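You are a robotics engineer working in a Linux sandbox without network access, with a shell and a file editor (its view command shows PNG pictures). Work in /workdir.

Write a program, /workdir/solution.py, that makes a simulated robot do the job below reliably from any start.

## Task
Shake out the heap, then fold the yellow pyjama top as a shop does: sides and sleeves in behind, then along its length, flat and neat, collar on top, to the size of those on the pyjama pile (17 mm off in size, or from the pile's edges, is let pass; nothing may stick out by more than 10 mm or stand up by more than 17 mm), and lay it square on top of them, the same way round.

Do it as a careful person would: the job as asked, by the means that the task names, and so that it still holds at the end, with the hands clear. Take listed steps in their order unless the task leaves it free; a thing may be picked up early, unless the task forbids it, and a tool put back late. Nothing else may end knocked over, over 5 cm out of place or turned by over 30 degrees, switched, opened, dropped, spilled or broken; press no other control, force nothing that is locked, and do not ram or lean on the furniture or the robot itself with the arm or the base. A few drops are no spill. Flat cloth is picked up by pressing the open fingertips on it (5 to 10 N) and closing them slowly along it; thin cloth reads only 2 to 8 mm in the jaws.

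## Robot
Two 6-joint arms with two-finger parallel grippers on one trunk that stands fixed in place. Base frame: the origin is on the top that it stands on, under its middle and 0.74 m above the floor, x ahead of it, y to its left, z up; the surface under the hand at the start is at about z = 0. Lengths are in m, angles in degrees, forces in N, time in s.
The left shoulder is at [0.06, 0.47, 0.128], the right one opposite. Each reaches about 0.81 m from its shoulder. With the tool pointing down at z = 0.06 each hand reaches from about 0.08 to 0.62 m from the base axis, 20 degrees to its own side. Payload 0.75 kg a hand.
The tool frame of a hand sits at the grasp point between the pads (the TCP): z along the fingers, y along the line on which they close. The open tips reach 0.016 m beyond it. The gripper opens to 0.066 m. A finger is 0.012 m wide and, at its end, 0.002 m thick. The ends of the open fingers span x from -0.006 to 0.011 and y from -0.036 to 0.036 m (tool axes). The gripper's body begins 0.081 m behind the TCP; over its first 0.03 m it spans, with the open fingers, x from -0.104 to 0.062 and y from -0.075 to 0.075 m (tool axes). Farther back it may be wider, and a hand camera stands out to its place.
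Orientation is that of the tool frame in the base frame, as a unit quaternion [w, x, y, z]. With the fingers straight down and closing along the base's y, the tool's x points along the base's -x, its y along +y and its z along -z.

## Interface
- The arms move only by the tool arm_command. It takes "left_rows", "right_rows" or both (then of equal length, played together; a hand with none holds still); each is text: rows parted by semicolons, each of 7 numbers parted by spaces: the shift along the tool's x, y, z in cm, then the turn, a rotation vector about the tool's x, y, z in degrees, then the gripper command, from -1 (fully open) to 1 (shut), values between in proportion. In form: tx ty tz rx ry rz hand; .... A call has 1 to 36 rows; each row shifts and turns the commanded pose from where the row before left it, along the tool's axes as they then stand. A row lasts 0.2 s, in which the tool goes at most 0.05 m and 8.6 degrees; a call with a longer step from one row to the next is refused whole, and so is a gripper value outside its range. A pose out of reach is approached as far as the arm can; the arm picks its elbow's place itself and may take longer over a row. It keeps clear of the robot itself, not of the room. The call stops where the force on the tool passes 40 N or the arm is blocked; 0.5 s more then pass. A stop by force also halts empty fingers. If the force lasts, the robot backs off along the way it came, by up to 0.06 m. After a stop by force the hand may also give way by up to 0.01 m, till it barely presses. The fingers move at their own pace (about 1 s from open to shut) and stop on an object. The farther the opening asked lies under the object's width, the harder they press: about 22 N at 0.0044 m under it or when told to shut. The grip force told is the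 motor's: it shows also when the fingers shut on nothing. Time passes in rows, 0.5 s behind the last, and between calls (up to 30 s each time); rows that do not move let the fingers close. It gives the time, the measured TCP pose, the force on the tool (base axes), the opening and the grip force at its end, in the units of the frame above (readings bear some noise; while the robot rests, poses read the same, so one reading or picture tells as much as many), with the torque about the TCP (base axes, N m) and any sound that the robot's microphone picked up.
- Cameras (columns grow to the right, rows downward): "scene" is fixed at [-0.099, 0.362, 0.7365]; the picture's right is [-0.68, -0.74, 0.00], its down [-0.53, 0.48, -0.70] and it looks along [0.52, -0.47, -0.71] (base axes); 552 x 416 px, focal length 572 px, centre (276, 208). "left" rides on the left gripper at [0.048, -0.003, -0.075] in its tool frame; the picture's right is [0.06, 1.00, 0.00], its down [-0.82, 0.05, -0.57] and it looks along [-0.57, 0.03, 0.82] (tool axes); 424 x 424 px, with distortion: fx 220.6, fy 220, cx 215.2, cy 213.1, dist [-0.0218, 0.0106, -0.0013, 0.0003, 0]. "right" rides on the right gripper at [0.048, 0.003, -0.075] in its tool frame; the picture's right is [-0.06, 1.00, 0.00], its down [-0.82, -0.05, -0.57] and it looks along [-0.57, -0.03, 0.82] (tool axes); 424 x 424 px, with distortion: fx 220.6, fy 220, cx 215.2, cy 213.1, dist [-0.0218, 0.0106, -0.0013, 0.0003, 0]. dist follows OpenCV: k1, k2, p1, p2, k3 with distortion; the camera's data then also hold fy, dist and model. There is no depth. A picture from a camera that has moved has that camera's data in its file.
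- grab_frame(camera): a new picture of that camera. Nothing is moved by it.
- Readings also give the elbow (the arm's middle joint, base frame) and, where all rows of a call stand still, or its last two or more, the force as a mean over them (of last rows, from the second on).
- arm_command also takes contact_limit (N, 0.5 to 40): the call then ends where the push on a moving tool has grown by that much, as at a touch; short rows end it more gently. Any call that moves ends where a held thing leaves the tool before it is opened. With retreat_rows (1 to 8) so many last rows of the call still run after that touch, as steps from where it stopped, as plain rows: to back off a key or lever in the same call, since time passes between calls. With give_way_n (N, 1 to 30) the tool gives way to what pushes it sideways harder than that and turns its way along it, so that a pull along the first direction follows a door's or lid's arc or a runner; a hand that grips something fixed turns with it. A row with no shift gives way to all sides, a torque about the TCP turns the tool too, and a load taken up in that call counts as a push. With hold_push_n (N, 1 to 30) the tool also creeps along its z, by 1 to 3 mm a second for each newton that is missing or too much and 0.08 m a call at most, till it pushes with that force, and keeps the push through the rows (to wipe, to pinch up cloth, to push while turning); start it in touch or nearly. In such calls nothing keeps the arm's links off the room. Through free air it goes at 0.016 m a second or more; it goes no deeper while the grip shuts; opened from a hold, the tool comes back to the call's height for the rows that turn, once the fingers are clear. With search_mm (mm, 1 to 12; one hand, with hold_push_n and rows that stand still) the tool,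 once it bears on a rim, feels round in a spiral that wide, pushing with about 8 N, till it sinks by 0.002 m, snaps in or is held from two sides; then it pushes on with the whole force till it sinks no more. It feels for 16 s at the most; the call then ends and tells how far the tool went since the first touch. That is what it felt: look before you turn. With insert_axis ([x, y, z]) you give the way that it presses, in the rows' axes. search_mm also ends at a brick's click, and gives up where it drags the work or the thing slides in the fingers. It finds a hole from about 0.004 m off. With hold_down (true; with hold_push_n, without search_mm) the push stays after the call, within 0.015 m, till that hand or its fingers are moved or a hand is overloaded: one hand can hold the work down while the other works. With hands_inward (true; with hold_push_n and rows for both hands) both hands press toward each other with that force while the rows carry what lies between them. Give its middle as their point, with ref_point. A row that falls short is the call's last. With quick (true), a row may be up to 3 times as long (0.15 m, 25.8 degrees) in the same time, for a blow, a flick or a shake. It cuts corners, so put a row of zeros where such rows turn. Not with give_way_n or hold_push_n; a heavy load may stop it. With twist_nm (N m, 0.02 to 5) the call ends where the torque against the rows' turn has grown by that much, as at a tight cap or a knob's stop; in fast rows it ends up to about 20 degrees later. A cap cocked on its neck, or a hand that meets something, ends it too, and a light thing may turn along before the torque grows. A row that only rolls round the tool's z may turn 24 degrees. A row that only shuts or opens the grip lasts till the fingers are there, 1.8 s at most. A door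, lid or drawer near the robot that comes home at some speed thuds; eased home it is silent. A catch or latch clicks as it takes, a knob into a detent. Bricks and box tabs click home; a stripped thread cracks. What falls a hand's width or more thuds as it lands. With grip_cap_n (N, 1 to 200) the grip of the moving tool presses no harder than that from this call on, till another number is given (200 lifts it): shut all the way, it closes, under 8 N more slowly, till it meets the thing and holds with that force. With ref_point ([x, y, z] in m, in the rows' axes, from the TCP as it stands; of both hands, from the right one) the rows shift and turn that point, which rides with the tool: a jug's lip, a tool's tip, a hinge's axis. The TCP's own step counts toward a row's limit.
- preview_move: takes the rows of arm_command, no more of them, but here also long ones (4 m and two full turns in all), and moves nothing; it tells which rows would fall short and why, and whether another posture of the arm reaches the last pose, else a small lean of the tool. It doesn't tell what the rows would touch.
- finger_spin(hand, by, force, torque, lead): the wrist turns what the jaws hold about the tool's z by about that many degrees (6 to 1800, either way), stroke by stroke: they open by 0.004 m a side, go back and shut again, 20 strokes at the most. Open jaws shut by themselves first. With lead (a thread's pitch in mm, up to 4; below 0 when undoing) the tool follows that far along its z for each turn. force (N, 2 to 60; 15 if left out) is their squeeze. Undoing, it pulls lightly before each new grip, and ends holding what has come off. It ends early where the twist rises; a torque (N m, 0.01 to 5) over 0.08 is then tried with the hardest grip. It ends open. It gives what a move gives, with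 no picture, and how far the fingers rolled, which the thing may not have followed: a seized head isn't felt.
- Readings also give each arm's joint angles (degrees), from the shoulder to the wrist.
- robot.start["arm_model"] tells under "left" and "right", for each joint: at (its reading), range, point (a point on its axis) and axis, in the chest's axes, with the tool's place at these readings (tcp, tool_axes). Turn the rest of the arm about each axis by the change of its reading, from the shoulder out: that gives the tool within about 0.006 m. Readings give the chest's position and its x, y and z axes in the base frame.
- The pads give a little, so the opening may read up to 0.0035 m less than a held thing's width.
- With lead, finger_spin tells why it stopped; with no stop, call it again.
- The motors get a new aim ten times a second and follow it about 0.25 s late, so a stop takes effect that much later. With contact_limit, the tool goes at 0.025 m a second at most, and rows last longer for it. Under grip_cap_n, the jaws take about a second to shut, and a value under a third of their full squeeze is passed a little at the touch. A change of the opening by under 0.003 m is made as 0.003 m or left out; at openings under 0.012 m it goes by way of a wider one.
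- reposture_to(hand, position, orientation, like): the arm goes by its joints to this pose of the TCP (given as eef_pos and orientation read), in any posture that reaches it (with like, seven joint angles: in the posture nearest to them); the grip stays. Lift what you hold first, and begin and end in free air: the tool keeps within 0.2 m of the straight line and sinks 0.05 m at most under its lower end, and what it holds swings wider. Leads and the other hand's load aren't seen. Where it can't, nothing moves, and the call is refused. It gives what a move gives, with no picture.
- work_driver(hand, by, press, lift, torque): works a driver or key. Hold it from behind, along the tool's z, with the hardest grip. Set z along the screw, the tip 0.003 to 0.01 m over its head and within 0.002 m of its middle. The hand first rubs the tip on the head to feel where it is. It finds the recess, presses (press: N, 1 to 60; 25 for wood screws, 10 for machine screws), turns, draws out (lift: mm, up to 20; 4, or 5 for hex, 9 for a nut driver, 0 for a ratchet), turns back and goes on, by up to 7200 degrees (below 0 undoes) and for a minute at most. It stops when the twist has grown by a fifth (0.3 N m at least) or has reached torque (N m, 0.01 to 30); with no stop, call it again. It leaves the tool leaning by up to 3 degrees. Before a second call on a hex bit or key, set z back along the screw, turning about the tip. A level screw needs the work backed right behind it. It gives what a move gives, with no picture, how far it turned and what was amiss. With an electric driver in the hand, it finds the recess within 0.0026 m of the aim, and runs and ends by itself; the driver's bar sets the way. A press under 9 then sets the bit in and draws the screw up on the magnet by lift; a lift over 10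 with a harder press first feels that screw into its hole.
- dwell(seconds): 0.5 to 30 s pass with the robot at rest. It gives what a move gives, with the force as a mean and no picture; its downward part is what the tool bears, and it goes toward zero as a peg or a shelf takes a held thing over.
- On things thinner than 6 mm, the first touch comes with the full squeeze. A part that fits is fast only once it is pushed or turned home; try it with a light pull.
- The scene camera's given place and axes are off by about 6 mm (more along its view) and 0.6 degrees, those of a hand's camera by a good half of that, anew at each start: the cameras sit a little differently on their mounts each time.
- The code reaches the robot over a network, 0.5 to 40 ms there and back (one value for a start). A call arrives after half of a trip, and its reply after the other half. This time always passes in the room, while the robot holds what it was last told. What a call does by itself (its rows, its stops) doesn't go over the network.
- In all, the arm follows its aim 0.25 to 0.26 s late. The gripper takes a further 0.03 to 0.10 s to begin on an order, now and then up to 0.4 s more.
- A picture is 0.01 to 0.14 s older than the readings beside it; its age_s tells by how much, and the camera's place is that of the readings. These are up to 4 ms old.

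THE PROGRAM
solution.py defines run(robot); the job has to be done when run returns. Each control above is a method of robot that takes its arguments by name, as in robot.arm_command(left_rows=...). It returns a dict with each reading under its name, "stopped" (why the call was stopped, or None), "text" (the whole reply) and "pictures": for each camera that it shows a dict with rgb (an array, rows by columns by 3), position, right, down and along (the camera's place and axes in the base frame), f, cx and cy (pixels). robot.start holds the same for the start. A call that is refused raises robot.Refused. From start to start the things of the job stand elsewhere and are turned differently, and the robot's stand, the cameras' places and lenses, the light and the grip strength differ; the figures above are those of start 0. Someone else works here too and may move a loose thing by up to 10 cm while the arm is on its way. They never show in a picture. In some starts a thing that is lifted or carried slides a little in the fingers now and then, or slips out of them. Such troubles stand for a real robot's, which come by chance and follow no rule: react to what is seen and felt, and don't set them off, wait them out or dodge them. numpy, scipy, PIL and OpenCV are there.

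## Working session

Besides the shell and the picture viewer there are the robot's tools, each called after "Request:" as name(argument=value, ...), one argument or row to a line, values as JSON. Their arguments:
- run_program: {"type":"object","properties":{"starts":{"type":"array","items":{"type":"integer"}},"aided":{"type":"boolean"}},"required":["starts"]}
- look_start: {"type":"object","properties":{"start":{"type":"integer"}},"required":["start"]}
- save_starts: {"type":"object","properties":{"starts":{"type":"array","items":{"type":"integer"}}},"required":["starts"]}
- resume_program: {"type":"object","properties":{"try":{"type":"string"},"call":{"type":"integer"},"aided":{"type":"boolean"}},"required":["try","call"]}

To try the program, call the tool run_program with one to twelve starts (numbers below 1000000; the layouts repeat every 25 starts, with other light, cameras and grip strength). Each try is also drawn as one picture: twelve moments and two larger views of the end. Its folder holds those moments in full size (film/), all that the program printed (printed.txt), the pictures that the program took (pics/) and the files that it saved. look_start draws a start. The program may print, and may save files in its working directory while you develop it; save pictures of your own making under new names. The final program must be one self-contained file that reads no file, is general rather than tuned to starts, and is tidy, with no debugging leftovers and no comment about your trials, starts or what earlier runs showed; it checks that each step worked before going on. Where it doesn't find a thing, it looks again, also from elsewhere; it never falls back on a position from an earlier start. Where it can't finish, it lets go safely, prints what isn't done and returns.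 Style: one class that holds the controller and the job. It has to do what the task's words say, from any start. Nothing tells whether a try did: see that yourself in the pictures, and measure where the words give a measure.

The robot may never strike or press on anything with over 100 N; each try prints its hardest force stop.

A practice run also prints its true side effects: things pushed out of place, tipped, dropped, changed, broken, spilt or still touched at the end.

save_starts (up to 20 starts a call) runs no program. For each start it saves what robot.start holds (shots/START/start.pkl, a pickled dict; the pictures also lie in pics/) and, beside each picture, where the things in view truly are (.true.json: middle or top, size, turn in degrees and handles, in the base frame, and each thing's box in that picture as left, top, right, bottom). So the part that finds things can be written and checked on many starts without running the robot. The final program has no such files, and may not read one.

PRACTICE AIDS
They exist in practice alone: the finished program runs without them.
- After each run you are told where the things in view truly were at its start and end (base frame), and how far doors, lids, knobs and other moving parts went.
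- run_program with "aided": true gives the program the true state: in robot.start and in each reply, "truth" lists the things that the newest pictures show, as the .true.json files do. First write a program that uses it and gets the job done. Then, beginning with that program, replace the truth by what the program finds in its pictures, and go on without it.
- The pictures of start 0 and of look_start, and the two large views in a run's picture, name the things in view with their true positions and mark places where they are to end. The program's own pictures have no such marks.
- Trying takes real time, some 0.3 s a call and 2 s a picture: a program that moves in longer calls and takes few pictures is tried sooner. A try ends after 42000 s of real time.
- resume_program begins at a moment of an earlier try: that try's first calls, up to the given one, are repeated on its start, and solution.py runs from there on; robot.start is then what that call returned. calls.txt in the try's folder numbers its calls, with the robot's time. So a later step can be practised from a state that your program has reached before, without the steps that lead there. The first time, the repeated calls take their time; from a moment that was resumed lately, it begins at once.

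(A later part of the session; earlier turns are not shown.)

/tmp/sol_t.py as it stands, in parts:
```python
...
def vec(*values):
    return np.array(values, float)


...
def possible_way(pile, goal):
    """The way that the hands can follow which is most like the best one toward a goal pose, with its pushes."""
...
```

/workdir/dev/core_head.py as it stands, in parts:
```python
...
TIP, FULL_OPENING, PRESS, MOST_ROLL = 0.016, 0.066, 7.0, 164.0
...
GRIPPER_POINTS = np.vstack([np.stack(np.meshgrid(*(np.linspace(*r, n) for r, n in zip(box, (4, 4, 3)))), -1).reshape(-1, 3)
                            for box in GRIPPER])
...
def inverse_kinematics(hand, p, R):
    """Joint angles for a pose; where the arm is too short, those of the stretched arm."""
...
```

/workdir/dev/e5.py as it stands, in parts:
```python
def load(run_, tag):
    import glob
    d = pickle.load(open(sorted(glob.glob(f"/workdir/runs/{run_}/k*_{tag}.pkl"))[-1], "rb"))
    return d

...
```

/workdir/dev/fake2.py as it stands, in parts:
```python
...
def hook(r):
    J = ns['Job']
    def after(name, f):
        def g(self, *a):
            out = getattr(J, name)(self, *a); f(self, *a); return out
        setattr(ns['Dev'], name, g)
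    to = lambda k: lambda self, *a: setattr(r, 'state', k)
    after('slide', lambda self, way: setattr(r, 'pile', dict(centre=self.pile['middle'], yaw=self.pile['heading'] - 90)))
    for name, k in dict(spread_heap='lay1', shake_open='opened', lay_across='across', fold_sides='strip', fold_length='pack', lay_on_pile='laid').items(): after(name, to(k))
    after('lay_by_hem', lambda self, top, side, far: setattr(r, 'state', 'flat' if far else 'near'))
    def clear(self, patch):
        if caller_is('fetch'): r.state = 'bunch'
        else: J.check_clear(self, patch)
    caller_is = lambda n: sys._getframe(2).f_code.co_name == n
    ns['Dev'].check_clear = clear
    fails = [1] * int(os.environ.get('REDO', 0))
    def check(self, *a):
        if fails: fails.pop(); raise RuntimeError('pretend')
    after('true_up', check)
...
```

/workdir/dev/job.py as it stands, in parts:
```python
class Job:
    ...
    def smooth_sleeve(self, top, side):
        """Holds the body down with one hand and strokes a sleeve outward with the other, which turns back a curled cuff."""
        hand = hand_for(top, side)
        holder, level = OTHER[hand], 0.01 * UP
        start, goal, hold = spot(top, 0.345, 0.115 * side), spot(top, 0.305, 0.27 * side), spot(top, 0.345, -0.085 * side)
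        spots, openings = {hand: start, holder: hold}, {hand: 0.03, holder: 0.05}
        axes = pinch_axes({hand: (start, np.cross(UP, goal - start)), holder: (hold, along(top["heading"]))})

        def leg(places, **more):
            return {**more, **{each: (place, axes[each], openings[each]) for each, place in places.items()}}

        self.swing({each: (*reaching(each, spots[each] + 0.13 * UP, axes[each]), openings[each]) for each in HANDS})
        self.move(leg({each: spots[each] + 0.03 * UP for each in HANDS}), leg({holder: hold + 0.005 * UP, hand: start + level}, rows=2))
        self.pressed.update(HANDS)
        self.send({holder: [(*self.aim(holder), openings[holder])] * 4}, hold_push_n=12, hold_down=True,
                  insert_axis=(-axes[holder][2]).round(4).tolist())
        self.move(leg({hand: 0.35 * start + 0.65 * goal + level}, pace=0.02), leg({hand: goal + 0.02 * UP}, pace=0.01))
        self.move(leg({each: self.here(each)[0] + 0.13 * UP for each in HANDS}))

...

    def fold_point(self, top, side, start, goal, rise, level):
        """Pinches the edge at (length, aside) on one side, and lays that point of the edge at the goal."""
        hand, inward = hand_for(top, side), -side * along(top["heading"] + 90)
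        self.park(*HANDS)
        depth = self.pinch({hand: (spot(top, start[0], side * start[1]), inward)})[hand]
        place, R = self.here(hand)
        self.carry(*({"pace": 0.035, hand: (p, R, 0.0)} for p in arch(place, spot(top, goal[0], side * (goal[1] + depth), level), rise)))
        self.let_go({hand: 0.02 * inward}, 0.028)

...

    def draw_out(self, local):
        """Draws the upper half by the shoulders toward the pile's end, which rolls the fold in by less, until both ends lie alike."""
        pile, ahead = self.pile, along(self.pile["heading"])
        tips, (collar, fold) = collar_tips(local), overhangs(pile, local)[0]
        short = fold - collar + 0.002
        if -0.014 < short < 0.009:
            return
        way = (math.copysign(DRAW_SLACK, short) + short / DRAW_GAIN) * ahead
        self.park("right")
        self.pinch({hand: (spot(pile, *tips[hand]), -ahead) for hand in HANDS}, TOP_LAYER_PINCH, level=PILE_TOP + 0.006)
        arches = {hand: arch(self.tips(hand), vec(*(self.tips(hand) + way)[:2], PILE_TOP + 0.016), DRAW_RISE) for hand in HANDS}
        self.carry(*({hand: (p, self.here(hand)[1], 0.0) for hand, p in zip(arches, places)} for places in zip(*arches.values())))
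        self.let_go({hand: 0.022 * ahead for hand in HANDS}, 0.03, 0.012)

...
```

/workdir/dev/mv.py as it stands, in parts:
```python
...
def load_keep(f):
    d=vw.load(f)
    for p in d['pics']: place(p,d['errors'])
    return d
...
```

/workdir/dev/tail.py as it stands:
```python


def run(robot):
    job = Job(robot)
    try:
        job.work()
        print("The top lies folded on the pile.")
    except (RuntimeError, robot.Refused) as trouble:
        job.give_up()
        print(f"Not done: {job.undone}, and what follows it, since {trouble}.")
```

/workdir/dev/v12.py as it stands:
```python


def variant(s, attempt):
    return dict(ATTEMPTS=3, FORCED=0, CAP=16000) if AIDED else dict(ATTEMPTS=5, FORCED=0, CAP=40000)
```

```bash
cd /workdir/dev; grep -n "PRINT\|STOP\|FIND_PILE\|KEEP.* \(tangle\|pile\)" ../runs/030_start165/log.txt | cut -c1-330 | sed 's/{.centre.*PILES/ PILES/' | tail -32; sed -n '/PRINT While laying the top on/,$p' ../runs/030_start165/log.txt | grep -v "KEEP\|SQUARE\|File\|~~\|\^\^" | cut -c1-200 | tail -62
```

```text
34:[65.0 69 #64] KEEP 1 pile {'centre': [0.288, 0.057, 0.032], 'corners': [[0.187, 0.108, 0.004], [0.336, -0.06, 0.008], [0.386, 0.013, 0.002], [0.217, 0.157, 0.004]], 'top_z': 0.111, 'own_corners': [[0.209, 0.053, 0.001], [0.281, 0.062, 0.001], [0.337, -0.041, 0.001], [0.233, 0.134, 0.001]], 'lies_open': 0.2, 'neck': [0.372, 0.
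36:[65.0 70 #64] FIND_PILE {'middle': array([ 0.389, -0.338,  0.   ]), 'heading': -13.983, 'width': 0.189, 'fit': 0.972, 'length': 0.231}
217:[363.9 1846 #312] KEEP 16 pile {'centre': [0.26, 0.06, 0.012], 'corners': [[0.152, 0.148, 0.012], [0.143, -0.041, 0.01], [0.36, -0.028, 0.013], [0.351, 0.157, 0.011]], 'top_z': 0.046, 'own_corners': [[0.182, 0.091, 0.014], [0.211, 0.022, 0.01], [0.213, 0.104, 0.01], [0.217, 0.024, 0.017]], 'lies_open': 0.3, 'neck': [0.132, 0
219:[363.9 1846 #312] FIND_PILE {'middle': array([ 0.39 , -0.338,  0.   ]), 'heading': -14.222, 'width': 0.189, 'fit': 0.965, 'length': 0.233}
230:[382.5 1866 #325] KEEP 17 pile {'centre': [0.26, 0.06, 0.012], 'corners': [[0.152, 0.148, 0.012], [0.143, -0.041, 0.01], [0.36, -0.028, 0.013], [0.351, 0.157, 0.011]], 'top_z': 0.046, 'own_corners': [[0.182, 0.091, 0.014], [0.211, 0.022, 0.01], [0.213, 0.104, 0.01], [0.217, 0.024, 0.017]], 'lies_open': 0.3, 'neck': [0.132, 0
232:[382.5 1867 #325] FIND_PILE {'middle': array([ 0.385, -0.146,  0.   ]), 'heading': 18.21, 'width': 0.188, 'fit': 0.977, 'length': 0.229}
379:[681.9 4074 #484] PRINT While laying the top on the pile, the top has not come to the pile's size: shaking it out anew.
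398:[686.9 4080 #496] KEEP 32 tangle {'centre': [0.363, -0.157, 0.052], 'corners': [[0.241, -0.102, 0.055], [0.32, -0.279, 0.059], [0.505, -0.194, 0.044], [0.411, -0.042, 0.056]], 'top_z': 0.079, 'own_corners': [[0.407, -0.105, 0.05], [0.41, -0.177, 0.052], [0.374, -0.113, 0.053], [0.389, -0.182, 0.047]], 'lies_open': 0.3, 'neck
402:[691.9 4085 #506] KEEP 33 tangle {'centre': [0.363, -0.157, 0.052], 'corners': [[0.241, -0.102, 0.055], [0.32, -0.279, 0.059], [0.505, -0.194, 0.044], [0.411, -0.042, 0.056]], 'top_z': 0.079, 'own_corners': [[0.407, -0.105, 0.05], [0.41, -0.177, 0.052], [0.374, -0.113, 0.053], [0.389, -0.182, 0.047]], 'lies_open': 0.3, 'neck
419:[721.2 4283 #534] KEEP 37 tangle {'centre': [0.348, 0.18, 0.016], 'corners': [[0.23, 0.253, 0.011], [0.241, 0.03, 0.01], [0.431, 0.056, 0.017], [0.518, 0.262, 0.014]], 'top_z': 0.059, 'own_corners': [[0.452, 0.222, 0.003], [0.442, 0.2, 0.002], [0.433, 0.074, 0.001], [0.283, 0.28, 0.003]], 'lies_open': 0.43, 'neck': [0.22, 0.
424:[727.0 4289 #542] KEEP 38 pile {'centre': [0.348, 0.18, 0.016], 'corners': [[0.23, 0.253, 0.011], [0.241, 0.03, 0.01], [0.431, 0.056, 0.017], [0.518, 0.262, 0.014]], 'top_z': 0.059, 'own_corners': [[0.452, 0.222, 0.003], [0.442, 0.2, 0.002], [0.433, 0.074, 0.001], [0.283, 0.28, 0.003]], 'lies_open': 0.43, 'neck': [0.22, 0.07
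426:[727.0 4289 #542] FIND_PILE {'middle': array([ 0.384, -0.147,  0.   ]), 'heading': 17.952, 'width': 0.188, 'fit': 0.979, 'length': 0.229}
431:[734.2 4302 #546] STOP slide stopped in row 4 (left hand): the force on the tool passed its limit at 40 N (the readings are from after the stop); the commanded pose is now the measured one
437:[742.1 4315 #555] KEEP 39 pile {'centre': [0.348, 0.18, 0.016], 'corners': [[0.23, 0.253, 0.011], [0.241, 0.03, 0.01], [0.431, 0.056, 0.017], [0.518, 0.262, 0.014]], 'top_z': 0.059, 'own_corners': [[0.452, 0.222, 0.003], [0.442, 0.2, 0.002], [0.432, 0.074, 0.001], [0.283, 0.28, 0.003]], 'lies_open': 0.43, 'neck': [0.22, 0.07
443:[747.8 4321 #563] KEEP 40 pile {'centre': [0.348, 0.18, 0.016], 'corners': [[0.23, 0.253, 0.011], [0.241, 0.03, 0.01], [0.431, 0.056, 0.017], [0.518, 0.262, 0.014]], 'top_z': 0.059, 'own_corners': [[0.452, 0.222, 0.003], [0.442, 0.2, 0.002], [0.432, 0.074, 0.001], [0.283, 0.28, 0.003]], 'lies_open': 0.43, 'neck': [0.22, 0.07
445:[747.8 4321 #563] FIND_PILE {'middle': array([ 0.384, -0.147,  0.   ]), 'heading': 18.565, 'width': 0.188, 'fit': 0.984, 'length': 0.228}
450:[756.4 4337 #568] STOP slide stopped in row 5 (left hand): the force on the tool passed its limit at 40 N (the readings are from after the stop); the commanded pose is now the measured one
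456:[764.2 4346 #577] KEEP 41 pile {'centre': [0.348, 0.18, 0.016], 'corners': [[0.23, 0.253, 0.011], [0.241, 0.03, 0.01], [0.432, 0.056, 0.015], [0.518, 0.262, 0.014]], 'top_z': 0.059, 'own_corners': [[0.452, 0.222, 0.003], [0.442, 0.2, 0.002], [0.432, 0.074, 0.001], [0.283, 0.28, 0.003]], 'lies_open': 0.43, 'neck': [0.22, 0.07
462:[769.8 4352 #585] KEEP 42 pile {'centre': [0.348, 0.18, 0.016], 'corners': [[0.23, 0.253, 0.011], [0.241, 0.03, 0.01], [0.432, 0.056, 0.015], [0.518, 0.262, 0.014]], 'top_z': 0.059, 'own_corners': [[0.452, 0.222, 0.003], [0.442, 0.2, 0.002], [0.432, 0.074, 0.001], [0.283, 0.28, 0.003]], 'lies_open': 0.43, 'neck': [0.22, 0.07
464:[769.8 4352 #585] FIND_PILE {'middle': array([ 0.384, -0.147,  0.   ]), 'heading': 18.43, 'width': 0.187, 'fit': 0.986, 'length': 0.228}
469:[778.2 4364 #590] STOP slide stopped in row 4 (left hand): the force on the tool passed its limit at 40 N (the readings are from after the stop); the commanded pose is now the measured one
475:[787.0 4374 #600] KEEP 43 pile {'centre': [0.348, 0.18, 0.016], 'corners': [[0.23, 0.253, 0.011], [0.241, 0.03, 0.01], [0.432, 0.056, 0.015], [0.518, 0.262, 0.014]], 'top_z': 0.059, 'own_corners': [[0.452, 0.222, 0.003], [0.442, 0.2, 0.002], [0.432, 0.074, 0.001], [0.283, 0.28, 0.003]], 'lies_open': 0.43, 'neck': [0.22, 0.07
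481:[793.0 4380 #608] KEEP 44 pile {'centre': [0.348, 0.18, 0.016], 'corners': [[0.23, 0.253, 0.011], [0.241, 0.03, 0.01], [0.432, 0.056, 0.015], [0.518, 0.262, 0.014]], 'top_z': 0.059, 'own_corners': [[0.452, 0.222, 0.003], [0.442, 0.2, 0.002], [0.432, 0.074, 0.001], [0.283, 0.28, 0.003]], 'lies_open': 0.43, 'neck': [0.22, 0.07
483:[793.0 4380 #608] FIND_PILE {'middle': array([ 0.384, -0.146,  0.   ]), 'heading': 18.98, 'width': 0.188, 'fit': 0.985, 'length': 0.228}
511:[793.0 4380 #608] PRINT failed the pile does not slide as it should
544:[801.2 4395 #616] STOP slide stopped in row 3 (left hand): the force on the tool passed its limit at 40 N (the readings are from after the stop); the commanded pose is now the measured one
547:[805.6 4406 #619] PRINT 165 real 4406
[761.0 4343 #572]    4  r [ 0.366 -0.266  0.265] e[  3.  -1. -14.] F[-3.6, -3.2, -2.4] g0.0659 
[762.9 4345 #574]    7  r [ 0.378 -0.432  0.262] e[  9.  -0. -15.] F[4.0, 0.8, 1.7] g0.0659 
[764.2 4346 #576]    4  r [ 0.411 -0.339  0.266] e[  3.  -0. -11.] F[-4.3, -1.3, -4.0] g0.0659 
[766.2 4348 #578]    6  r [ 0.297 -0.145  0.259] e[  6.   2. -18.] F[2.5, 4.1, 2.7] g0.0659 
[767.1 4349 #580]    2  r [ 0.342 -0.118  0.266] e[  2.   2. -13.] F[-3.0, -5.8, -4.0] g0.0659 
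[768.7 4350 #582]    5  r [ 0.371 -0.237  0.258] e[  5.   3. -19.] F[4.0, 1.7, 2.1] g0.0659 
[769.8 4352 #584]    3  r [ 0.397 -0.175  0.263] e[  3.  -2. -14.] F[-5.4, -4.7, -2.8] g0.0659 
[769.8 4352 #585] FIND_PILE {'middle': array([ 0.384, -0.147,  0.   ]), 'heading': 18.43, 'width': 0.187, 'fit': 0.986, 'length': 0.228}
[772.4 4354 #586]    9  l [0.331 0.324 0.328] e[ 3.  5. -1.] F[3.3, -0.9, 2.9] g0.0661 r [ 0.337 -0.319  0.314] e[  9.   1. -14.] F[3.9, 0.4, 1.8] g0.0659 
[775.4 4356 #588]    9  l [ 0.384 -0.003  0.145] e[ 0.  6. -7.] F[-3.2, 2.7, -1.7] g0.0661 
[776.9 4360 #589]    5  l [ 0.384 -0.01   0.015] e[1. 1. 3.] F[-0.4, 3.7, 7.5] g0.0661 
[778.2 4364 #590]    14  l [ 0.392 -0.025  0.016] e[0. 0. 0.] F[2.9, -2.5, 2.0] g0.0661 stopped in row 4 (left hand): the force on the tool passed its limit at 40 N (the readings are from after the st
[778.2 4364 #590] STOP slide stopped in row 4 (left hand): the force on the tool passed its limit at 40 N (the readings are from after the stop); the commanded pose is now the measured one
[779.5 4367 #591]    4  l [0.382 0.005 0.139] e[ -0.   2. -16.] F[-0.9, 0.3, -1.3] g0.0661 
[781.6 4369 #592]    7  r [ 0.302 -0.336  0.263] e[  7.   3. -14.] F[3.3, 1.9, 2.2] g0.0659 
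[783.0 4370 #594]    4  r [ 0.367 -0.264  0.26 ] e[  5.   0. -18.] F[-3.6, -2.7, -2.9] g0.0659 
[784.9 4372 #596]    7  r [ 0.378 -0.431  0.258] e[  9.   2. -19.] F[4.4, -0.4, 2.1] g0.0659 
[787.0 4374 #599]    4  r [ 0.407 -0.338  0.272] e[-1.  0. -5.] F[-4.0, -1.1, -3.4] g0.0659 
[789.0 4376 #601]    6  r [ 0.294 -0.146  0.264] e[  4.   2. -13.] F[2.3, 5.0, 2.4] g0.0659 
[790.1 4377 #603]    2  r [ 0.339 -0.121  0.273] e[ 1. -1. -5.] F[-3.2, -5.9, -4.1] g0.0659 
[791.8 4378 #605]    5  r [ 0.369 -0.238  0.265] e[  4.   4. -12.] F[4.4, 2.6, 2.4] g0.0659 
[793.0 4379 #607]    3  r [ 0.394 -0.175  0.273] e[ 1. -1. -5.] F[-5.8, -2.8, -3.6] g0.0659 
[793.0 4380 #608] FIND_PILE {'middle': array([ 0.384, -0.146,  0.   ]), 'heading': 18.98, 'width': 0.188, 'fit': 0.985, 'length': 0.228}
[793.0 4380 #608] Traceback (most recent call last):
    self.fold_and_stack()
    super().fold_and_stack()
    self.true_up()
    raise RuntimeError(fault)
RuntimeError: the top has not come to the pile's size

During handling of the above exception, another exception occurred:

Traceback (most recent call last):
RuntimeError: the pile does not slide as it should

[793.0 4380 #608] PRINT failed the pile does not slide as it should
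[793.0 4380 #608] PUT DOWN Traceback (most recent call last):
    self.fold_and_stack()
    super().fold_and_stack()
    self.true_up()
    raise RuntimeError(fault)
RuntimeError: the top has not come to the pile's size

During handling of the above exception, another exception occurred:

Traceback (most recent call last):
RuntimeError: the pile does not slide as it should

[795.6 4383 #612]    9  l [0.331 0.323 0.325] e[ 3.  3. -3.] F[3.0, 0.8, 1.1] g0.0661 r [ 0.334 -0.32   0.321] e[ 5. -0. -7.] F[3.5, 0.2, 2.5] g0.0659 
[798.7 4385 #614]    9  l [ 0.381 -0.004  0.142] e[ -1.   6. -10.] F[-3.4, 3.0, -1.0] g0.0661 
[800.2 4388 #615]    5  l [ 0.381 -0.008  0.015] e[-0.  1.  3.] F[-2.4, 4.6, 8.1] g0.0659 
[801.2 4395 #616]    13  l [ 0.387 -0.016  0.016] e[0. 0. 0.] F[4.2, -5.0, 4.0] g0.0661 stopped in row 3 (left hand): the force on the tool passed its limit at 40 N (the readings are from after the st
[801.2 4395 #616] STOP slide stopped in row 3 (left hand): the force on the tool passed its limit at 40 N (the readings are from after the stop); the commanded pose is now the measured one
[802.5 4403 #617]    4  l [0.375 0.015 0.138] e[ -2.   2. -18.] F[-0.6, -0.1, -1.3] g0.0661 
[804.8 4405 #618]    9  l [0.329 0.321 0.323] e[ 1.  2. -5.] F[1.9, -0.8, -0.6] g0.0661 r [ 0.333 -0.32   0.32 ] e[ 5. -1. -8.] F[0.5, -0.6, 0.6] g0.0659 
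[805.6 4406 #619] PRINT 165 real 4406
```

View /workdir/runs/030_start165/film.png

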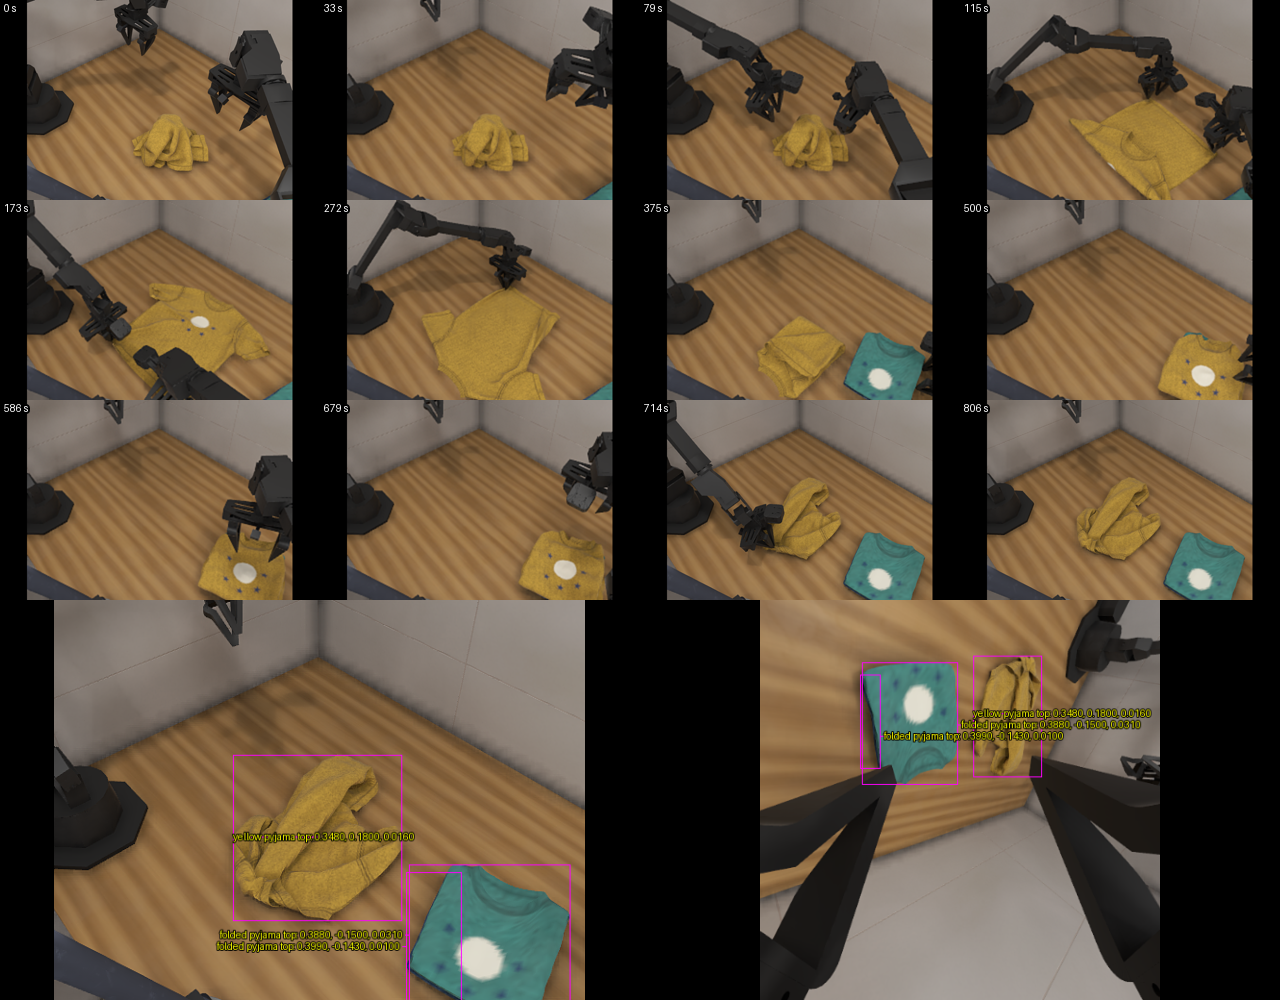

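```bash
cd /workdir/dev; cat > /tmp/p1.py <<'E'
exec(open('/workdir/dev/pf.py').read().split("if __name__=='__main__'")[0])
d=load_keep('/workdir/runs/030_start165/k040_pile.pkl'); P,H=d['pile'],d['home']
print({k:v for k,v in P.items() if k not in('outline','local')})
way,pl=possible_way(P,H); print(way)
for hand,poses in pl:
    for p,R in poses:
        t=p-TIP*R[:,2]; body=GRIPPER_POINTS@R.T+t
        print(hand,p.round(3),'z',R[:,2].round(2),'x',R[:,0].round(2),'low',[body[48*k:48*k+48][np.argmin(body[48*k:48*k+48,2])].round(3) for k in range(4)],inverse_kinematics(hand,t,R).round())
print(np.degrees(d['errors']['left'][:6]).round(2))
E
python3 /tmp/p1.py; for f in ../runs/029_start*/log.txt ../runs/030_start*/log.txt; do grep -H -E '^\[[^]]*\]    [4-6]  l \[[^]]* 0\.0[012][0-9]*\] e.* g0\.06[0-9]* *$' -A1 $f | cut -c9-150 | sed 's/log.txt//'; done | head -70
```

```text
{'middle': array([ 0.38991454, -0.33759326,  0.        ]), 'heading': np.float64(-14.545894749338217), 'width': np.float64(0.18761965142246304), 'fit': np.float32(0.9793715), 'length': np.float64(0.22885809962603096)}
029_start137/:[682.5 4203 #517]    5  l [ 0.369 -0.015  0.011] e[-1. -0. -1.] F[0.0, 0.5, 3.7] g0.066 
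029_start137/-[685.9 4210 #518]    14  l [ 0.4   -0.144  0.011] e[ 4.  4. -1.] F[-4.2, 6.3, 5.3] g0.066 
030_start158/:[509.4 3468 #364]    5  l [ 0.348 -0.021  0.008] e[-2. -0. -4.] F[0.7, -0.5, 2.5] g0.0659 
030_start158/-[512.5 3502 #365]    13  l [ 0.402 -0.159  0.008] e[ 2.  3. -3.] F[-2.9, 7.1, 3.5] g0.0659 
030_start165/:[733.0 4297 #545]    5  l [ 0.384 -0.013  0.015] e[ 1. -2.  3.] F[0.2, 2.3, 6.3] g0.0661 
030_start165/-[734.2 4302 #546]    14  l [ 0.394 -0.027  0.016] e[0. 0. 0.] F[1.6, -2.9, 5.1] g0.0661 stopped in row 4 (left hand): the

030_start165/:[755.0 4330 #567]    5  l [ 0.383 -0.009  0.015] e[-0.  1.  3.] F[-1.5, 3.7, 7.0] g0.0661 
030_start165/-[756.4 4337 #568]    14  l [ 0.393 -0.03   0.016] e[0. 0. 0.] F[1.7, -3.4, 4.7] g0.0661 stopped in row 5 (left hand): the

030_start165/:[776.9 4360 #589]    5  l [ 0.384 -0.01   0.015] e[1. 1. 3.] F[-0.4, 3.7, 7.5] g0.0661 
030_start165/-[778.2 4364 #590]    14  l [ 0.392 -0.025  0.016] e[0. 0. 0.] F[2.9, -2.5, 2.0] g0.0661 stopped in row 4 (left hand): the

030_start165/:[800.2 4388 #615]    5  l [ 0.381 -0.008  0.015] e[-0.  1.  3.] F[-2.4, 4.6, 8.1] g0.0659 
030_start165/-[801.2 4395 #616]    13  l [ 0.387 -0.016  0.016] e[0. 0. 0.] F[4.2, -5.0, 4.0] g0.0661 stopped in row 3 (left hand): theTraceback (most recent call last):
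  File "/tmp/p1.py", line 4, in <module>
    way,pl=possible_way(P,H); print(way)
           ^^^^^^^^^^^^
NameError: name 'possible_way' is not defined
```

```bash
cd /workdir/dev; ./mk tail.py; cp ../solution.py /tmp/sol_t.py; ./mk devrun.py v12.py; cat > /tmp/p1.py <<'E'
import sys,pickle; sys.path.insert(0,'/tmp')
from sol_t import *
np.set_printoptions(suppress=True,linewidth=200)
for f in ('030_start165/k041_pile.pkl','030_start158/k022_laid.pkl'):
  d=pickle.load(open('/workdir/runs/'+f,'rb')); P,H=d['pile'],d['home']
  if '165' in f: P=dict(P,middle=vec(0.384,-0.147,0),heading=18.4)
  way,pl=possible_way(P,H); print(way)
  for hand,poses in pl:
    for p,R in poses[::3]:
        t=p-TIP*R[:,2]; body=GRIPPER_POINTS@R.T+t
        print(hand,p.round(3),'z',R[:,2].round(2),'x',R[:,0].round(2),'low',*[body[48*k:48*k+48][np.argmin(body[48*k:48*k+48,2])].round(3) for k in range(4)],inverse_kinematics(hand,t,R).round())
  print(np.degrees(d['errors']['left'][:6]).round(2))
E
python3 /tmp/p1.py; ls ../runs/030_start165/pics | tail -5; ls ../runs/030_start165/film
```

```text
(np.float64(-0.1933624789252661), np.float64(-33.11113078490913))
left [ 0.383 -0.011  0.012] z [ 0.2  -0.61 -0.77] x [-0.24  0.73 -0.64] low [0.414 0.021 0.017] [0.42  0.116 0.044] [0.389 0.081 0.066] [0.385 0.108 0.083] [-51.  31.  96. -41.  20.  55.]
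left [ 0.413 -0.082  0.012] z [ 0.15 -0.63 -0.77] x [-0.17  0.75 -0.64] low [ 0.448 -0.054  0.017] [0.462 0.04  0.044] [0.428 0.009 0.066] [0.427 0.036 0.083] [-52.  44.  70. -30.  32.  46.]
left [ 0.434 -0.131  0.012] z [ 0.06 -0.64 -0.77] x [-0.07  0.76 -0.64] low [ 0.472 -0.108  0.017] [ 0.499 -0.017  0.044] [ 0.461 -0.044  0.066] [ 0.463 -0.016  0.083] [-52.  61.  38. -27.  49.  45.]
right [ 0.405 -0.092  0.012] z [ 0.04 -0.5  -0.87] x [ 0.08 -0.86  0.5 ] low [ 0.363 -0.077  0.02 ] [ 0.323 -0.021  0.076] [0.356 0.061 0.033] [0.356 0.002 0.101] [ 55.  61.  34. -20. 109. -42.]
right [ 0.422 -0.182  0.012] z [-0.02 -0.5  -0.87] x [-0.04 -0.86  0.5 ] low [ 0.383 -0.162  0.02 ] [ 0.351 -0.101  0.076] [ 0.394 -0.024  0.033] [ 0.387 -0.082  0.101] [ 47.  45.  63. -19.  95. -38.]
right [ 0.429 -0.257  0.012] z [-0.13 -0.48 -0.87] x [-0.22 -0.84  0.5 ] low [ 0.395 -0.229  0.02 ] [ 0.376 -0.163  0.076] [ 0.435 -0.097  0.033] [ 0.415 -0.152  0.101] [ 39.  39.  76. -17.  90. -33.]
[-1.73 -0.55 -0.15  4.09 -0.27 -1.96]
(np.float64(-0.2719057073017911), np.float64(-19.39072930901168))
left [ 0.35  -0.021  0.012] z [ 0.2  -0.61 -0.77] x [-0.24  0.73 -0.64] low [0.382 0.01  0.017] [0.388 0.105 0.044] [0.357 0.07  0.066] [0.354 0.097 0.083] [-55.  29.  99. -39.  17.  50.]
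left [ 0.379 -0.101  0.012] z [ 0.16 -0.62 -0.77] x [-0.2   0.74 -0.64] low [ 0.413 -0.072  0.017] [0.424 0.022 0.044] [ 0.392 -0.01   0.066] [0.39  0.017 0.083] [-57.  43.  72. -25.  29.  36.]
left [ 0.4   -0.163  0.012] z [ 0.11 -0.63 -0.77] x [-0.13  0.75 -0.64] low [ 0.436 -0.136  0.017] [ 0.455 -0.043  0.044] [ 0.42  -0.073  0.066] [ 0.42  -0.046  0.083] [-58.  61.  38. -20.  46.  32.]
right [ 0.417 -0.117  0.012] z [ 0.09 -0.49 -0.87] x [ 0.15 -0.85  0.5 ] low [ 0.375 -0.106  0.02 ] [ 0.33  -0.054  0.076] [0.356 0.031 0.033] [ 0.361 -0.028  0.101] [ 54.  53.  48. -22. 100. -46.]
right [ 0.441 -0.223  0.012] z [ 0.05 -0.5  -0.87] x [ 0.08 -0.86  0.5 ] low [ 0.399 -0.209  0.02 ] [ 0.359 -0.153  0.076] [ 0.391 -0.071  0.033] [ 0.392 -0.13   0.101] [ 44.  40.  74. -23.  86. -46.]
right [ 0.455 -0.323  0.012] z [-0.01 -0.5  -0.87] x [-0.02 -0.87  0.5 ] low [ 0.415 -0.303  0.02 ] [ 0.382 -0.244  0.076] [ 0.424 -0.166  0.033] [ 0.418 -0.224  0.101] [ 33.  33.  87. -25.  79. -47.]
[-0.5  -0.28  0.07  0.51 -0.03  0.3 ]
656_scene.png
657_left.json
657_left.png
658_right.json
658_right.png
00_0s.png
01_33s.png
02_79s.png
03_115s.png
04_173s.png
05_272s.png
06_375s.png
07_500s.png
08_586s.png
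09_679s.png
10_714s.png
11_806s.png
```

```bash
cd /workdir/dev; cat lays.py | head -40; python3 lays.py 030 2>&1 | cut -c1-1500
```

```text
"""numbers of every lay on the pile"""
exec(open('/workdir/dev/mv.py').read().split("if __name__")[0])
import re
mm=lambda a:' '.join('%4d'%round(1000*x) for x in np.ravel(a))
for run in sys.argv[1].split(','):
 for dd in sorted(glob.glob(f'/workdir/runs/{run}_start*'),key=lambda d:int(d.split('start')[1])):
    L=open(dd+'/log.txt').read().split('\n'); done=set()
    for i,l in enumerate(L):
        m=re.search(r'KEEP (\d+) laid',l)
        if not m: continue
        g=[k for k in range(i) if 'g_lay_o' in L[k]]; ks=g[-1]
        if ks in done: continue
        done.add(ks)
        d=load_keep(glob.glob(dd+'/k%03d_*'%int(m[1]))[0]); est=d['pile']
        c,h=d['piles'][True] if d['piles'] else (est['middle'],est['heading']-90); pile=dict(middle=vec(*c[:2],0),heading=h+90,length=.229,width=.189)
        pk=eval([x for x in L[:i] if 'SEE_PACK' in x][-1].split('SEE_PACK ')[1].replace('array','np.array'))
        tips=lambda line:[np.array(t.split(),float) for t in re.findall(r' [lr] \[([^\]]*)\]',line)]
        end=[seen_from(pile,t) for t in tips(L[ks-1])]; over=tips(L[g[-2]-1])
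        kp=[k for k in range(i) if 'PINCH lay_on' in L[k]][-2:]
        held=[seen_from(pk,tips(L[k-1])[0]) for k in kp]
        t=d['truth']; C=seen_from(pile,np.array(t['corners'])); F=C[np.argsort(C[:,0])[:2]]; F=F[np.argsort(-F[:,1])]
        print(dd.split('start')[1],'L',mm(pk['length']),'held',mm(held),'dz',mm(over[0][2]-over[1][2]),'end',mm(end),'| est',mm(seen_from(pile,est['middle'])),'%3d'%wrapped(est['heading']-pile['heading']),'| fold u',mm(F[:,0]),'v',mm([F[:,1].mean(),np.ptp(F[:,1])]),'neck',mm(seen_from(pile,np.array(t['neck']))), 'hd %d'%pile['heading'])
150 L  241 held  153  -59  152   56 dz   -5 end   11   67   18  -62 | est    2   -1   0 | fold u -123 -128 v   -2  174 neck   67    8 hd 14
152 L  249 held  144  -54  145   48 dz   -8 end   13   57   21  -59 | est    6   -1   1 | fold u -132 -124 v  -14  161 neck   76   -2 hd 23
154 L  247 held  147  -64  147   55 dz    2 end   -1   72    2  -61 | est   -7    4   0 | fold u -122 -132 v   -1  172 neck   68   12 hd 30
155 L  238 held  159  -39  161   41 dz   -8 end   15   46   15  -52 | est    0   -1   0 | fold u -140 -142 v   27  152 neck   43    9 hd 14
155 L  245 held  149  -61  149   49 dz   -4 end   12   61   12  -64 | est    0   -1   0 | fold u -132 -119 v  -13  170 neck   67   16 hd 9
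158 L  237 held  164  -51  166   47 dz   -5 end    8   56   13  -57 | est  -10   -2   0 | fold u -137 -144 v   -4  174 neck   59   -5 hd 17
161 L  256 held  138  -65  139   62 dz   -2 end   -8   71    3  -70 | est   -3    1   2 | fold u -120 -133 v    9  194 neck   62  -11 hd 27
161 L  257 held  142  -58  142   55 dz    0 end    4   64    7  -67 | est    0    0   0 | fold u -122 -105 v   -3  191 neck   73   -6 hd 26
163 L  246 held  149  -67  149   57 dz   -9 end    8   76    9  -65 | est   -2    4   0 | fold u -135 -112 v  -18  173 neck   66   18 hd 33
165 L  252 held  145  -69  148   59 dz   -5 end    6   76   10  -67 | est   -2    4   0 | fold u -136 -120 v  -12  195 neck   69    6 hd 18
167 L  253 held  136  -64  134   60 dz   -4 end   -3   73   -4  -67 | est  -10    4   0 | fold u -128 -106 v  -14  184 neck  -31    5 hd 4
171 L  263 held  137  -64  139   58 dz   -6 end   11   75   11  -62 | est    0    5   0 | fold u -102 -104 v    1  189 neck   98   -1 hd 24
171 L  261 held  143  -59  142   57 dz   -7 end   13   73   14  -60 | est    1    5   0 | fold u -108 -103 v    1  197 neck   67   -1 hd 31
171 L  257 held  136  -57  140   57 dz   -6 end    3   70    6  -59 | est    0    5   0 | fold u -116 -101 v   -2  195 neck   71   13 hd 28
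173 L  243 held  155  -62  154   56 dz    2 end    6   66    6  -70 | est   -9   -1   0 | fold u -128 -126 v  -13  182 neck   65    6 hd 29
173 L  241 held  153  -52  152   59 dz    1 end    2   65    1  -61 | est   -7   -1   1 | fold u -126 -131 v   -6  167 neck   50   21 hd 25
173 L  248 held  146  -57  146   55 dz    1 end    4   66    4  -63 | est   -7    1   0 | fold u -129 -106 v  -19  174 neck   40   25 hd 34
174 L  248 held  145  -60  145   56 dz   -5 end   11   71    9  -64 | est   -4    1   0 | fold u -149  -65 v  -52  149 neck  -49  -87 hd 21
174 L  243 held  152  -56  152   56 dz   -4 end   10   68   10  -63 | est   -5    1   0 | fold u -134 -114 v  -13  172 neck   60   22 hd 16
```

```bash
cd /workdir/dev; cat > sq.py <<'E'
"""sq.py run: sequence of rounds per start"""
import sys,glob,re
for run in sys.argv[1].split(','):
  for dd in sorted(glob.glob(f'/workdir/runs/{run}_start*'),key=lambda d:int(d.split('start')[1])):
    out=[];last=None;op=''
    for l in open(dd+'/log.txt'):
        m=re.search(r'PINCH (\w+)',l)
        if m and m[1]!=last:
            last=m[1]; out.append({'spread_heap':'H','lay_by_hem':'hem','lay_across':'X','shake_open':'S','fetch':'F','fold_point':'fold','fold_length':'','lay_on_pile':'LAY','draw_out':''}[last])
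        m=re.search(r"KEEP (\d+) top .*lies_open': ([\d.]+)",l)
        if m: op=f"#{m[1]}:{m[2][1:]}"; last=None
        if 'SEE_TOP' in l:
            m=re.search(r"heading': ([-\d.]+), 'width': ([\d.]+), 'fit': ([\d.]+), 'length': ([\d.]+), 'face_up': (\w+), 'curled': (\[.*\])",l)
            out.append(f"[{op} "+(f"h{float(m[1]):.0f} f{m[3][1:4]} L{m[4][1:]} {'UP' if m[5]=='True' else 'dn'}{m[6].replace(' ','') if m[6]!='[]' else ''}]" if m else '-]'))
        if 'hold_down' in l: out.append('sm')
        if 'PRINT While' in l: out.append('!!'+l.split(', ',1)[1].strip()[:34]+'!!')
        if 'ATTEMPT' in l: out.append(f"\n   A{l.split('ATTEMPT')[1][1]} t{l.split()[1]}")
    print(dd.split('start')[1],' '.join(x for x in out if x))
E
python3 sq.py 030
```

```text
150 H 
   A1 t459 [#4:.68 h174 f.94 L.298 dn] hem [#5:.96 h0 f.99 L.443 UP[1]] sm [#6:.98 h2 f.99 L.435 UP] hem [#7:.99 h-178 f.99 L.442 dn] fold LAY
152 H 
   A1 t520 [#4:.68 h-179 f.98 L.3 UP[1]] X [#5:.63 h87 f.99 L.288 dn[1,-1]] hem [#6:.99 h180 f.99 L.442 dn] fold LAY
154 H 
   A1 t461 [#4:.66 h174 f.98 L.299 dn] hem [#5:.95 h-1 f.99 L.444 UP[1]] sm [#6:.97 h1 f.99 L.436 UP] hem [#7:.99 h-179 f.0 L.442 dn] fold LAY
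155 H 
   A1 t611 [#4:.67 h-180 f.93 L.297 UP[1]] X [#5:.65 h88 f.99 L.292 dn[1,-1]] hem [#6:.99 h-180 f.99 L.443 dn] fold LAY !!the top has not come to the pile's!! F 
   A2 t4601 [#37:.29 -] S [#42:.48 -] S [#47:.61 -] S [#52:.56 -] S [#56:.44 -] S [#61:.47 -] S [#66:.57 -] S [#70:.74 -] S [#75:.72 -] S [#80:.54 -] S [#85:.81 -] S [#90:.78 h-5 f.95 L.381 dn[1,-1]] X [#91:.56 h89 f.90 L.282 dn[1,-1]] hem [#92:.81 h173 f.82 L.403 dn[1,-1]] sm sm [#93:.83 h174 f.80 L.399 dn[1,-1]] hem [#94:.91 h-2 f.97 L.427 UP[1]] sm [#95:.85 h-2 f.96 L.421 UP[1]] hem [#96:.92 h-179 f.99 L.438 dn[-1]] sm [#97:.96 h-180 f.99 L.438 dn] fold LAY
158 H 
   A1 t560 [#4:.67 h179 f.97 L.301 UP[1]] X [#5:.62 h90 f.98 L.281 dn[1,-1]] hem [#6:.96 h180 f.98 L.441 dn] fold LAY
161 H 
   A1 t492 [#4:.71 h-177 f.99 L.315 UP] X !!the cloth has slipped or caught.!! [#6:.3 -] S [#11:.67 h-179 f.95 L.311 dn[1,-1]] hem [#12:.95 h-0 f.95 L.45 dn[1]] sm [#13:.91 h1 f.92 L.434 dn[1]] X [#14:.58 h91 f.99 L.274 UP[1,-1]] hem [#15:.95 h179 f.99 L.449 dn[1,-1]] sm sm [#16:.9 h178 f.97 L.437 dn[1,-1]] hem [#17:.95 h1 f.99 L.445 UP[1,-1]] sm sm [#18:.87 h8 f.9 L.425 UP[1,-1]] hem [#19:.95 h-179 f.99 L.441 dn[1]] sm [#20:.93 h-180 f.96 L.437 dn[1]] hem [#21:.93 h1 f.99 L.44 UP[1,-1]] sm sm [#22:.89 h5 f.89 L.426 UP[-1]] S [#26:.72 h-177 f.99 L.318 dn] hem !!the cloth has slipped or caught.!! [#28:.35 -] S [#32:.65 -] S [#37:.8 -] S [#42:.67 h-91 f.82 L.298 dn[1,-1]] S [#46:.78 -] S [#50:.6 h0 f.88 L.278 dn[1,-1]] X [#51:.55 -] S [#55:.76 -] S [#59:.65 -] S [#64:.78 -] S [#69:.89 -] S !!the fingers get no hold on the clo!! [#71:.85 -] S [#76:.7 -] S [#81:.82 -] S [#86:.8 -] S [#91:.78 h-85 f.82 L.37 UP[-1]] S [#95:.76 h-171 f.99 L.353 dn[1]] hem [#96:.95 h-0 f.99 L.447 UP[1]] sm [#97:.95 h4 f.98 L.424 UP] hem [#98:.89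 h177 f.97 L.439 dn[1,-1]] sm sm [#99:.85 h174 f.88 L.412 dn[-1]] hem [#100:.94 h1 f.99 L.444 UP[-1]] sm [#101:.96 h-1 f.99 L.438 UP] hem !!the top does not come to lie flat:!! F 
   A2 t9542 [#109:.35 -] S [#114:.7 -] S [#119:.87 h-80 f.89 L.429 dn[1,-1]] S [#123:.9 h-163 f.98 L.443 dn[1]] S [#127:.94 h-173 f.99 L.424 dn] hem [#128:.99 h-1 f.98 L.446 UP] hem [#129:.95 h180 f.98 L.448 dn[1,-1]] sm sm [#130:.96 h179 f.99 L.432 dn] fold LAY !!the top has not come to the pile's!! F 
   A3 t13123 [#161:.29 -] S !!the right hand cannot reach [0.46 !! [#163:.28 -] S [#168:.46 -] S [#172:.54 -] S [#177:.62 -] S [#181:.91 h75 f.99 L.433 dn[-1]] S [#185:.93 h169 f.99 L.448 dn[-1]] hem [#186:.93 h1 f.99 L.447 UP[1,-1]] sm sm [#187:.88 h10 f.90 L.425 UP[1,-1]] hem [#188:.94 h-177 f.99 L.443 dn[1,-1]] sm sm [#189:.96 h-180 f.99 L.433 dn] fold LAY
163 H 
   A1 t471 [#4:.68 h174 f.99 L.296 dn] hem [#5:.92 h2 f.98 L.441 UP[1,-1]] sm sm [#6:.97 h1 f.99 L.434 UP] hem [#7:.94 h-177 f.99 L.437 dn[1,-1]] sm sm [#8:.98 h-178 f.99 L.433 dn] fold LAY
165 H 
   A1 t425 [#4:.67 h173 f.94 L.306 dn] hem [#5:.92 h1 f.99 L.444 UP[1]] sm [#6:.95 h3 f.99 L.433 UP] hem [#7:.93 h-178 f.99 L.439 dn[1,-1]] sm sm [#8:.96 h180 f.99 L.428 dn] fold LAY !!the top has not come to the pile's!! F
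167 H 
   A1 t455 [#4:.69 h177 f.95 L.305 dn] hem [#5:.96 h0 f.99 L.439 UP[1]] sm [#6:.97 h1 f.99 L.43 UP] hem [#7:.97 h180 f.99 L.437 dn] fold LAY
171 H 
   A1 t484 [#4:.69 h-177 f.99 L.307 UP] X [#5:.58 h92 f.99 L.263 dn[1,-1]] hem !!the fingers get no hold on the clo!! [#7:.59 h90 f.97 L.265 UP[1,-1]] !!the hands would meet.!! [#9:.59 h90 f.97 L.266 UP[1,-1]] X [#10:.59 h91 f.99 L.266 dn[1,-1]] hem [#11:.9 h-179 f.99 L.444 dn[1,-1]] sm sm [#12:.94 h171 f.97 L.429 dn[1]] hem [#13:.92 h2 f.99 L.444 UP[1,-1]] sm sm [#14:.92 h-2 f.99 L.419 dn] X [#15:.63 h93 f.99 L.284 dn[1,-1]] hem [#16:.94 h178 f.99 L.438 UP[1,-1]] sm sm [#17:.87 h171 f.99 L.419 dn[1,-1]] hem [#18:.9 h-3 f.95 L.444 dn[1,-1]] sm sm [#19:.89 h-2 f.97 L.413 dn[-1]] X [#20:.61 h93 f.99 L.271 dn[1,-1]] hem [#21:.89 h178 f.98 L.417 dn[1,-1]] sm sm [#22:.87 h174 f.98 L.411 dn[1,-1]] hem [#23:.95 h-1 f.97 L.441 UP[1]] sm [#24:.96 h5 f.97 L.42 UP] hem [#25:.99 h-179 f.98 L.441 dn] fold LAY !!the top has not come to the pile's!! F 
   A2 t6262 [#54:.27 -] S !!the right hand cannot reach [0.47 !! [#56:.26 -] S [#61:.34 -] S [#66:.55 -] S [#71:.63 -] S [#75:.88 -] S [#79:.82 h98 f.95 L.434 dn[1]] hem [#80:.87 -] S [#84:.95 h179 f.99 L.442 UP[1,-1]] X [#85:.6 h92 f.99 L.254 UP[1]] hem [#86:.94 h176 f.99 L.446 dn[1,-1]] sm sm [#87:.95 h176 f.98 L.433 dn] fold LAY !!the top has not come to the pile's!! F 
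   A3 t10270 [#117:.34 -] S [#122:.59 -] S !!the fingers get no hold on the clo!! [#124:.58 -] S [#129:.71 -] S [#134:.6 h98 f.82 L.31 dn[1,-1]] hem !!the hands would meet.!! [#136:.59 h98 f.85 L.306 dn[1,-1]] hem [#137:.83 -] S [#142:.69 -] S [#147:.76 -] S [#152:.61 -] S [#157:.89 h2 f.89 L.438 dn[1,-1]] X [#158:.56 h92 f.95 L.267 UP[1,-1]] hem [#159:.87 h179 f.93 L.436 dn[1,-1]] sm sm [#160:.87 h169 f.96 L.424 dn[1,-1]] hem [#161:.91 h2 f.96 L.438 UP[1,-1]] sm sm [#162:.9 h9 f.87 L.43 UP[-1]] hem [#163:.94 h-178 f.98 L.44 dn[1]] sm [#164:.95 h-177 f.98 L.428 dn] fold LAY
173 H 
   A1 t477 [#4:.68 h-179 f.95 L.302 UP[1]] X [#5:.63 h88 f.99 L.281 UP[1,-1]] hem [#6:.98 h177 f.99 L.445 dn] fold LAY !!the top has not come to the pile's!! F 
   A2 t3901 [#36:.34 -] S !!the right hand cannot reach [0.49 !! [#38:.33 -] S !!the right hand cannot reach [0.48 !! [#40:.33 -] S [#44:.44 -] S [#49:.81 h-76 f.98 L.402 dn[1,-1]] S [#53:.91 h-169 f.99 L.432 dn[1]] hem [#54:.95 h-2 f.95 L.442 UP[-1]] sm [#55:.96 h-3 f.96 L.432 UP] hem [#56:.9 h-178 f.99 L.437 dn[1,-1]] sm sm [#57:.95 h-178 f.99 L.425 dn] fold LAY !!the top has not come to the pile's!! F 
   A3 t7747 [#87:.34 -] S [#92:.61 -] S [#97:.63 -] S [#101:.46 -] S [#106:.82 -] S [#111:.85 h5 f.85 L.42 dn[1,-1]] X [#112:.63 h96 f.91 L.3 UP[1]] hem [#113:.92 h180 f.99 L.44 dn[1,-1]] sm sm [#114:.97 h-180 f.97 L.432 dn] fold LAY
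174 H 
   A1 t450 [#4:.7 h179 f.98 L.301 dn] hem [#5:.93 h2 f.99 L.436 UP[1,-1]] sm sm [#6:.96 h1 f.99 L.428 UP] hem [#7:.97 h180 f.99 L.437 dn] fold LAY !!the top's front does not show: sha!! F 
   A2 t2803 [#31:.26 -] S [#36:.49 -] S [#41:.57 -] S [#46:.55 -] S [#51:.58 h-171 f.80 L.269 UP[1,-1]] X [#52:.54 -] S [#56:.63 -] S [#61:.84 h78 f.98 L.417 dn[1,-1]] hem [#62:.9 h179 f.99 L.438 dn[1,-1]] sm sm [#63:.9 h179 f.99 L.431 dn[-1]] hem [#64:.94 h2 f.96 L.432 UP[1]] sm [#65:.95 h3 f.96 L.427 UP] hem [#66:.94 h-178 f.98 L.437 dn[-1]] sm [#67:.97 h-179 f.97 L.436 dn] fold LAY
```

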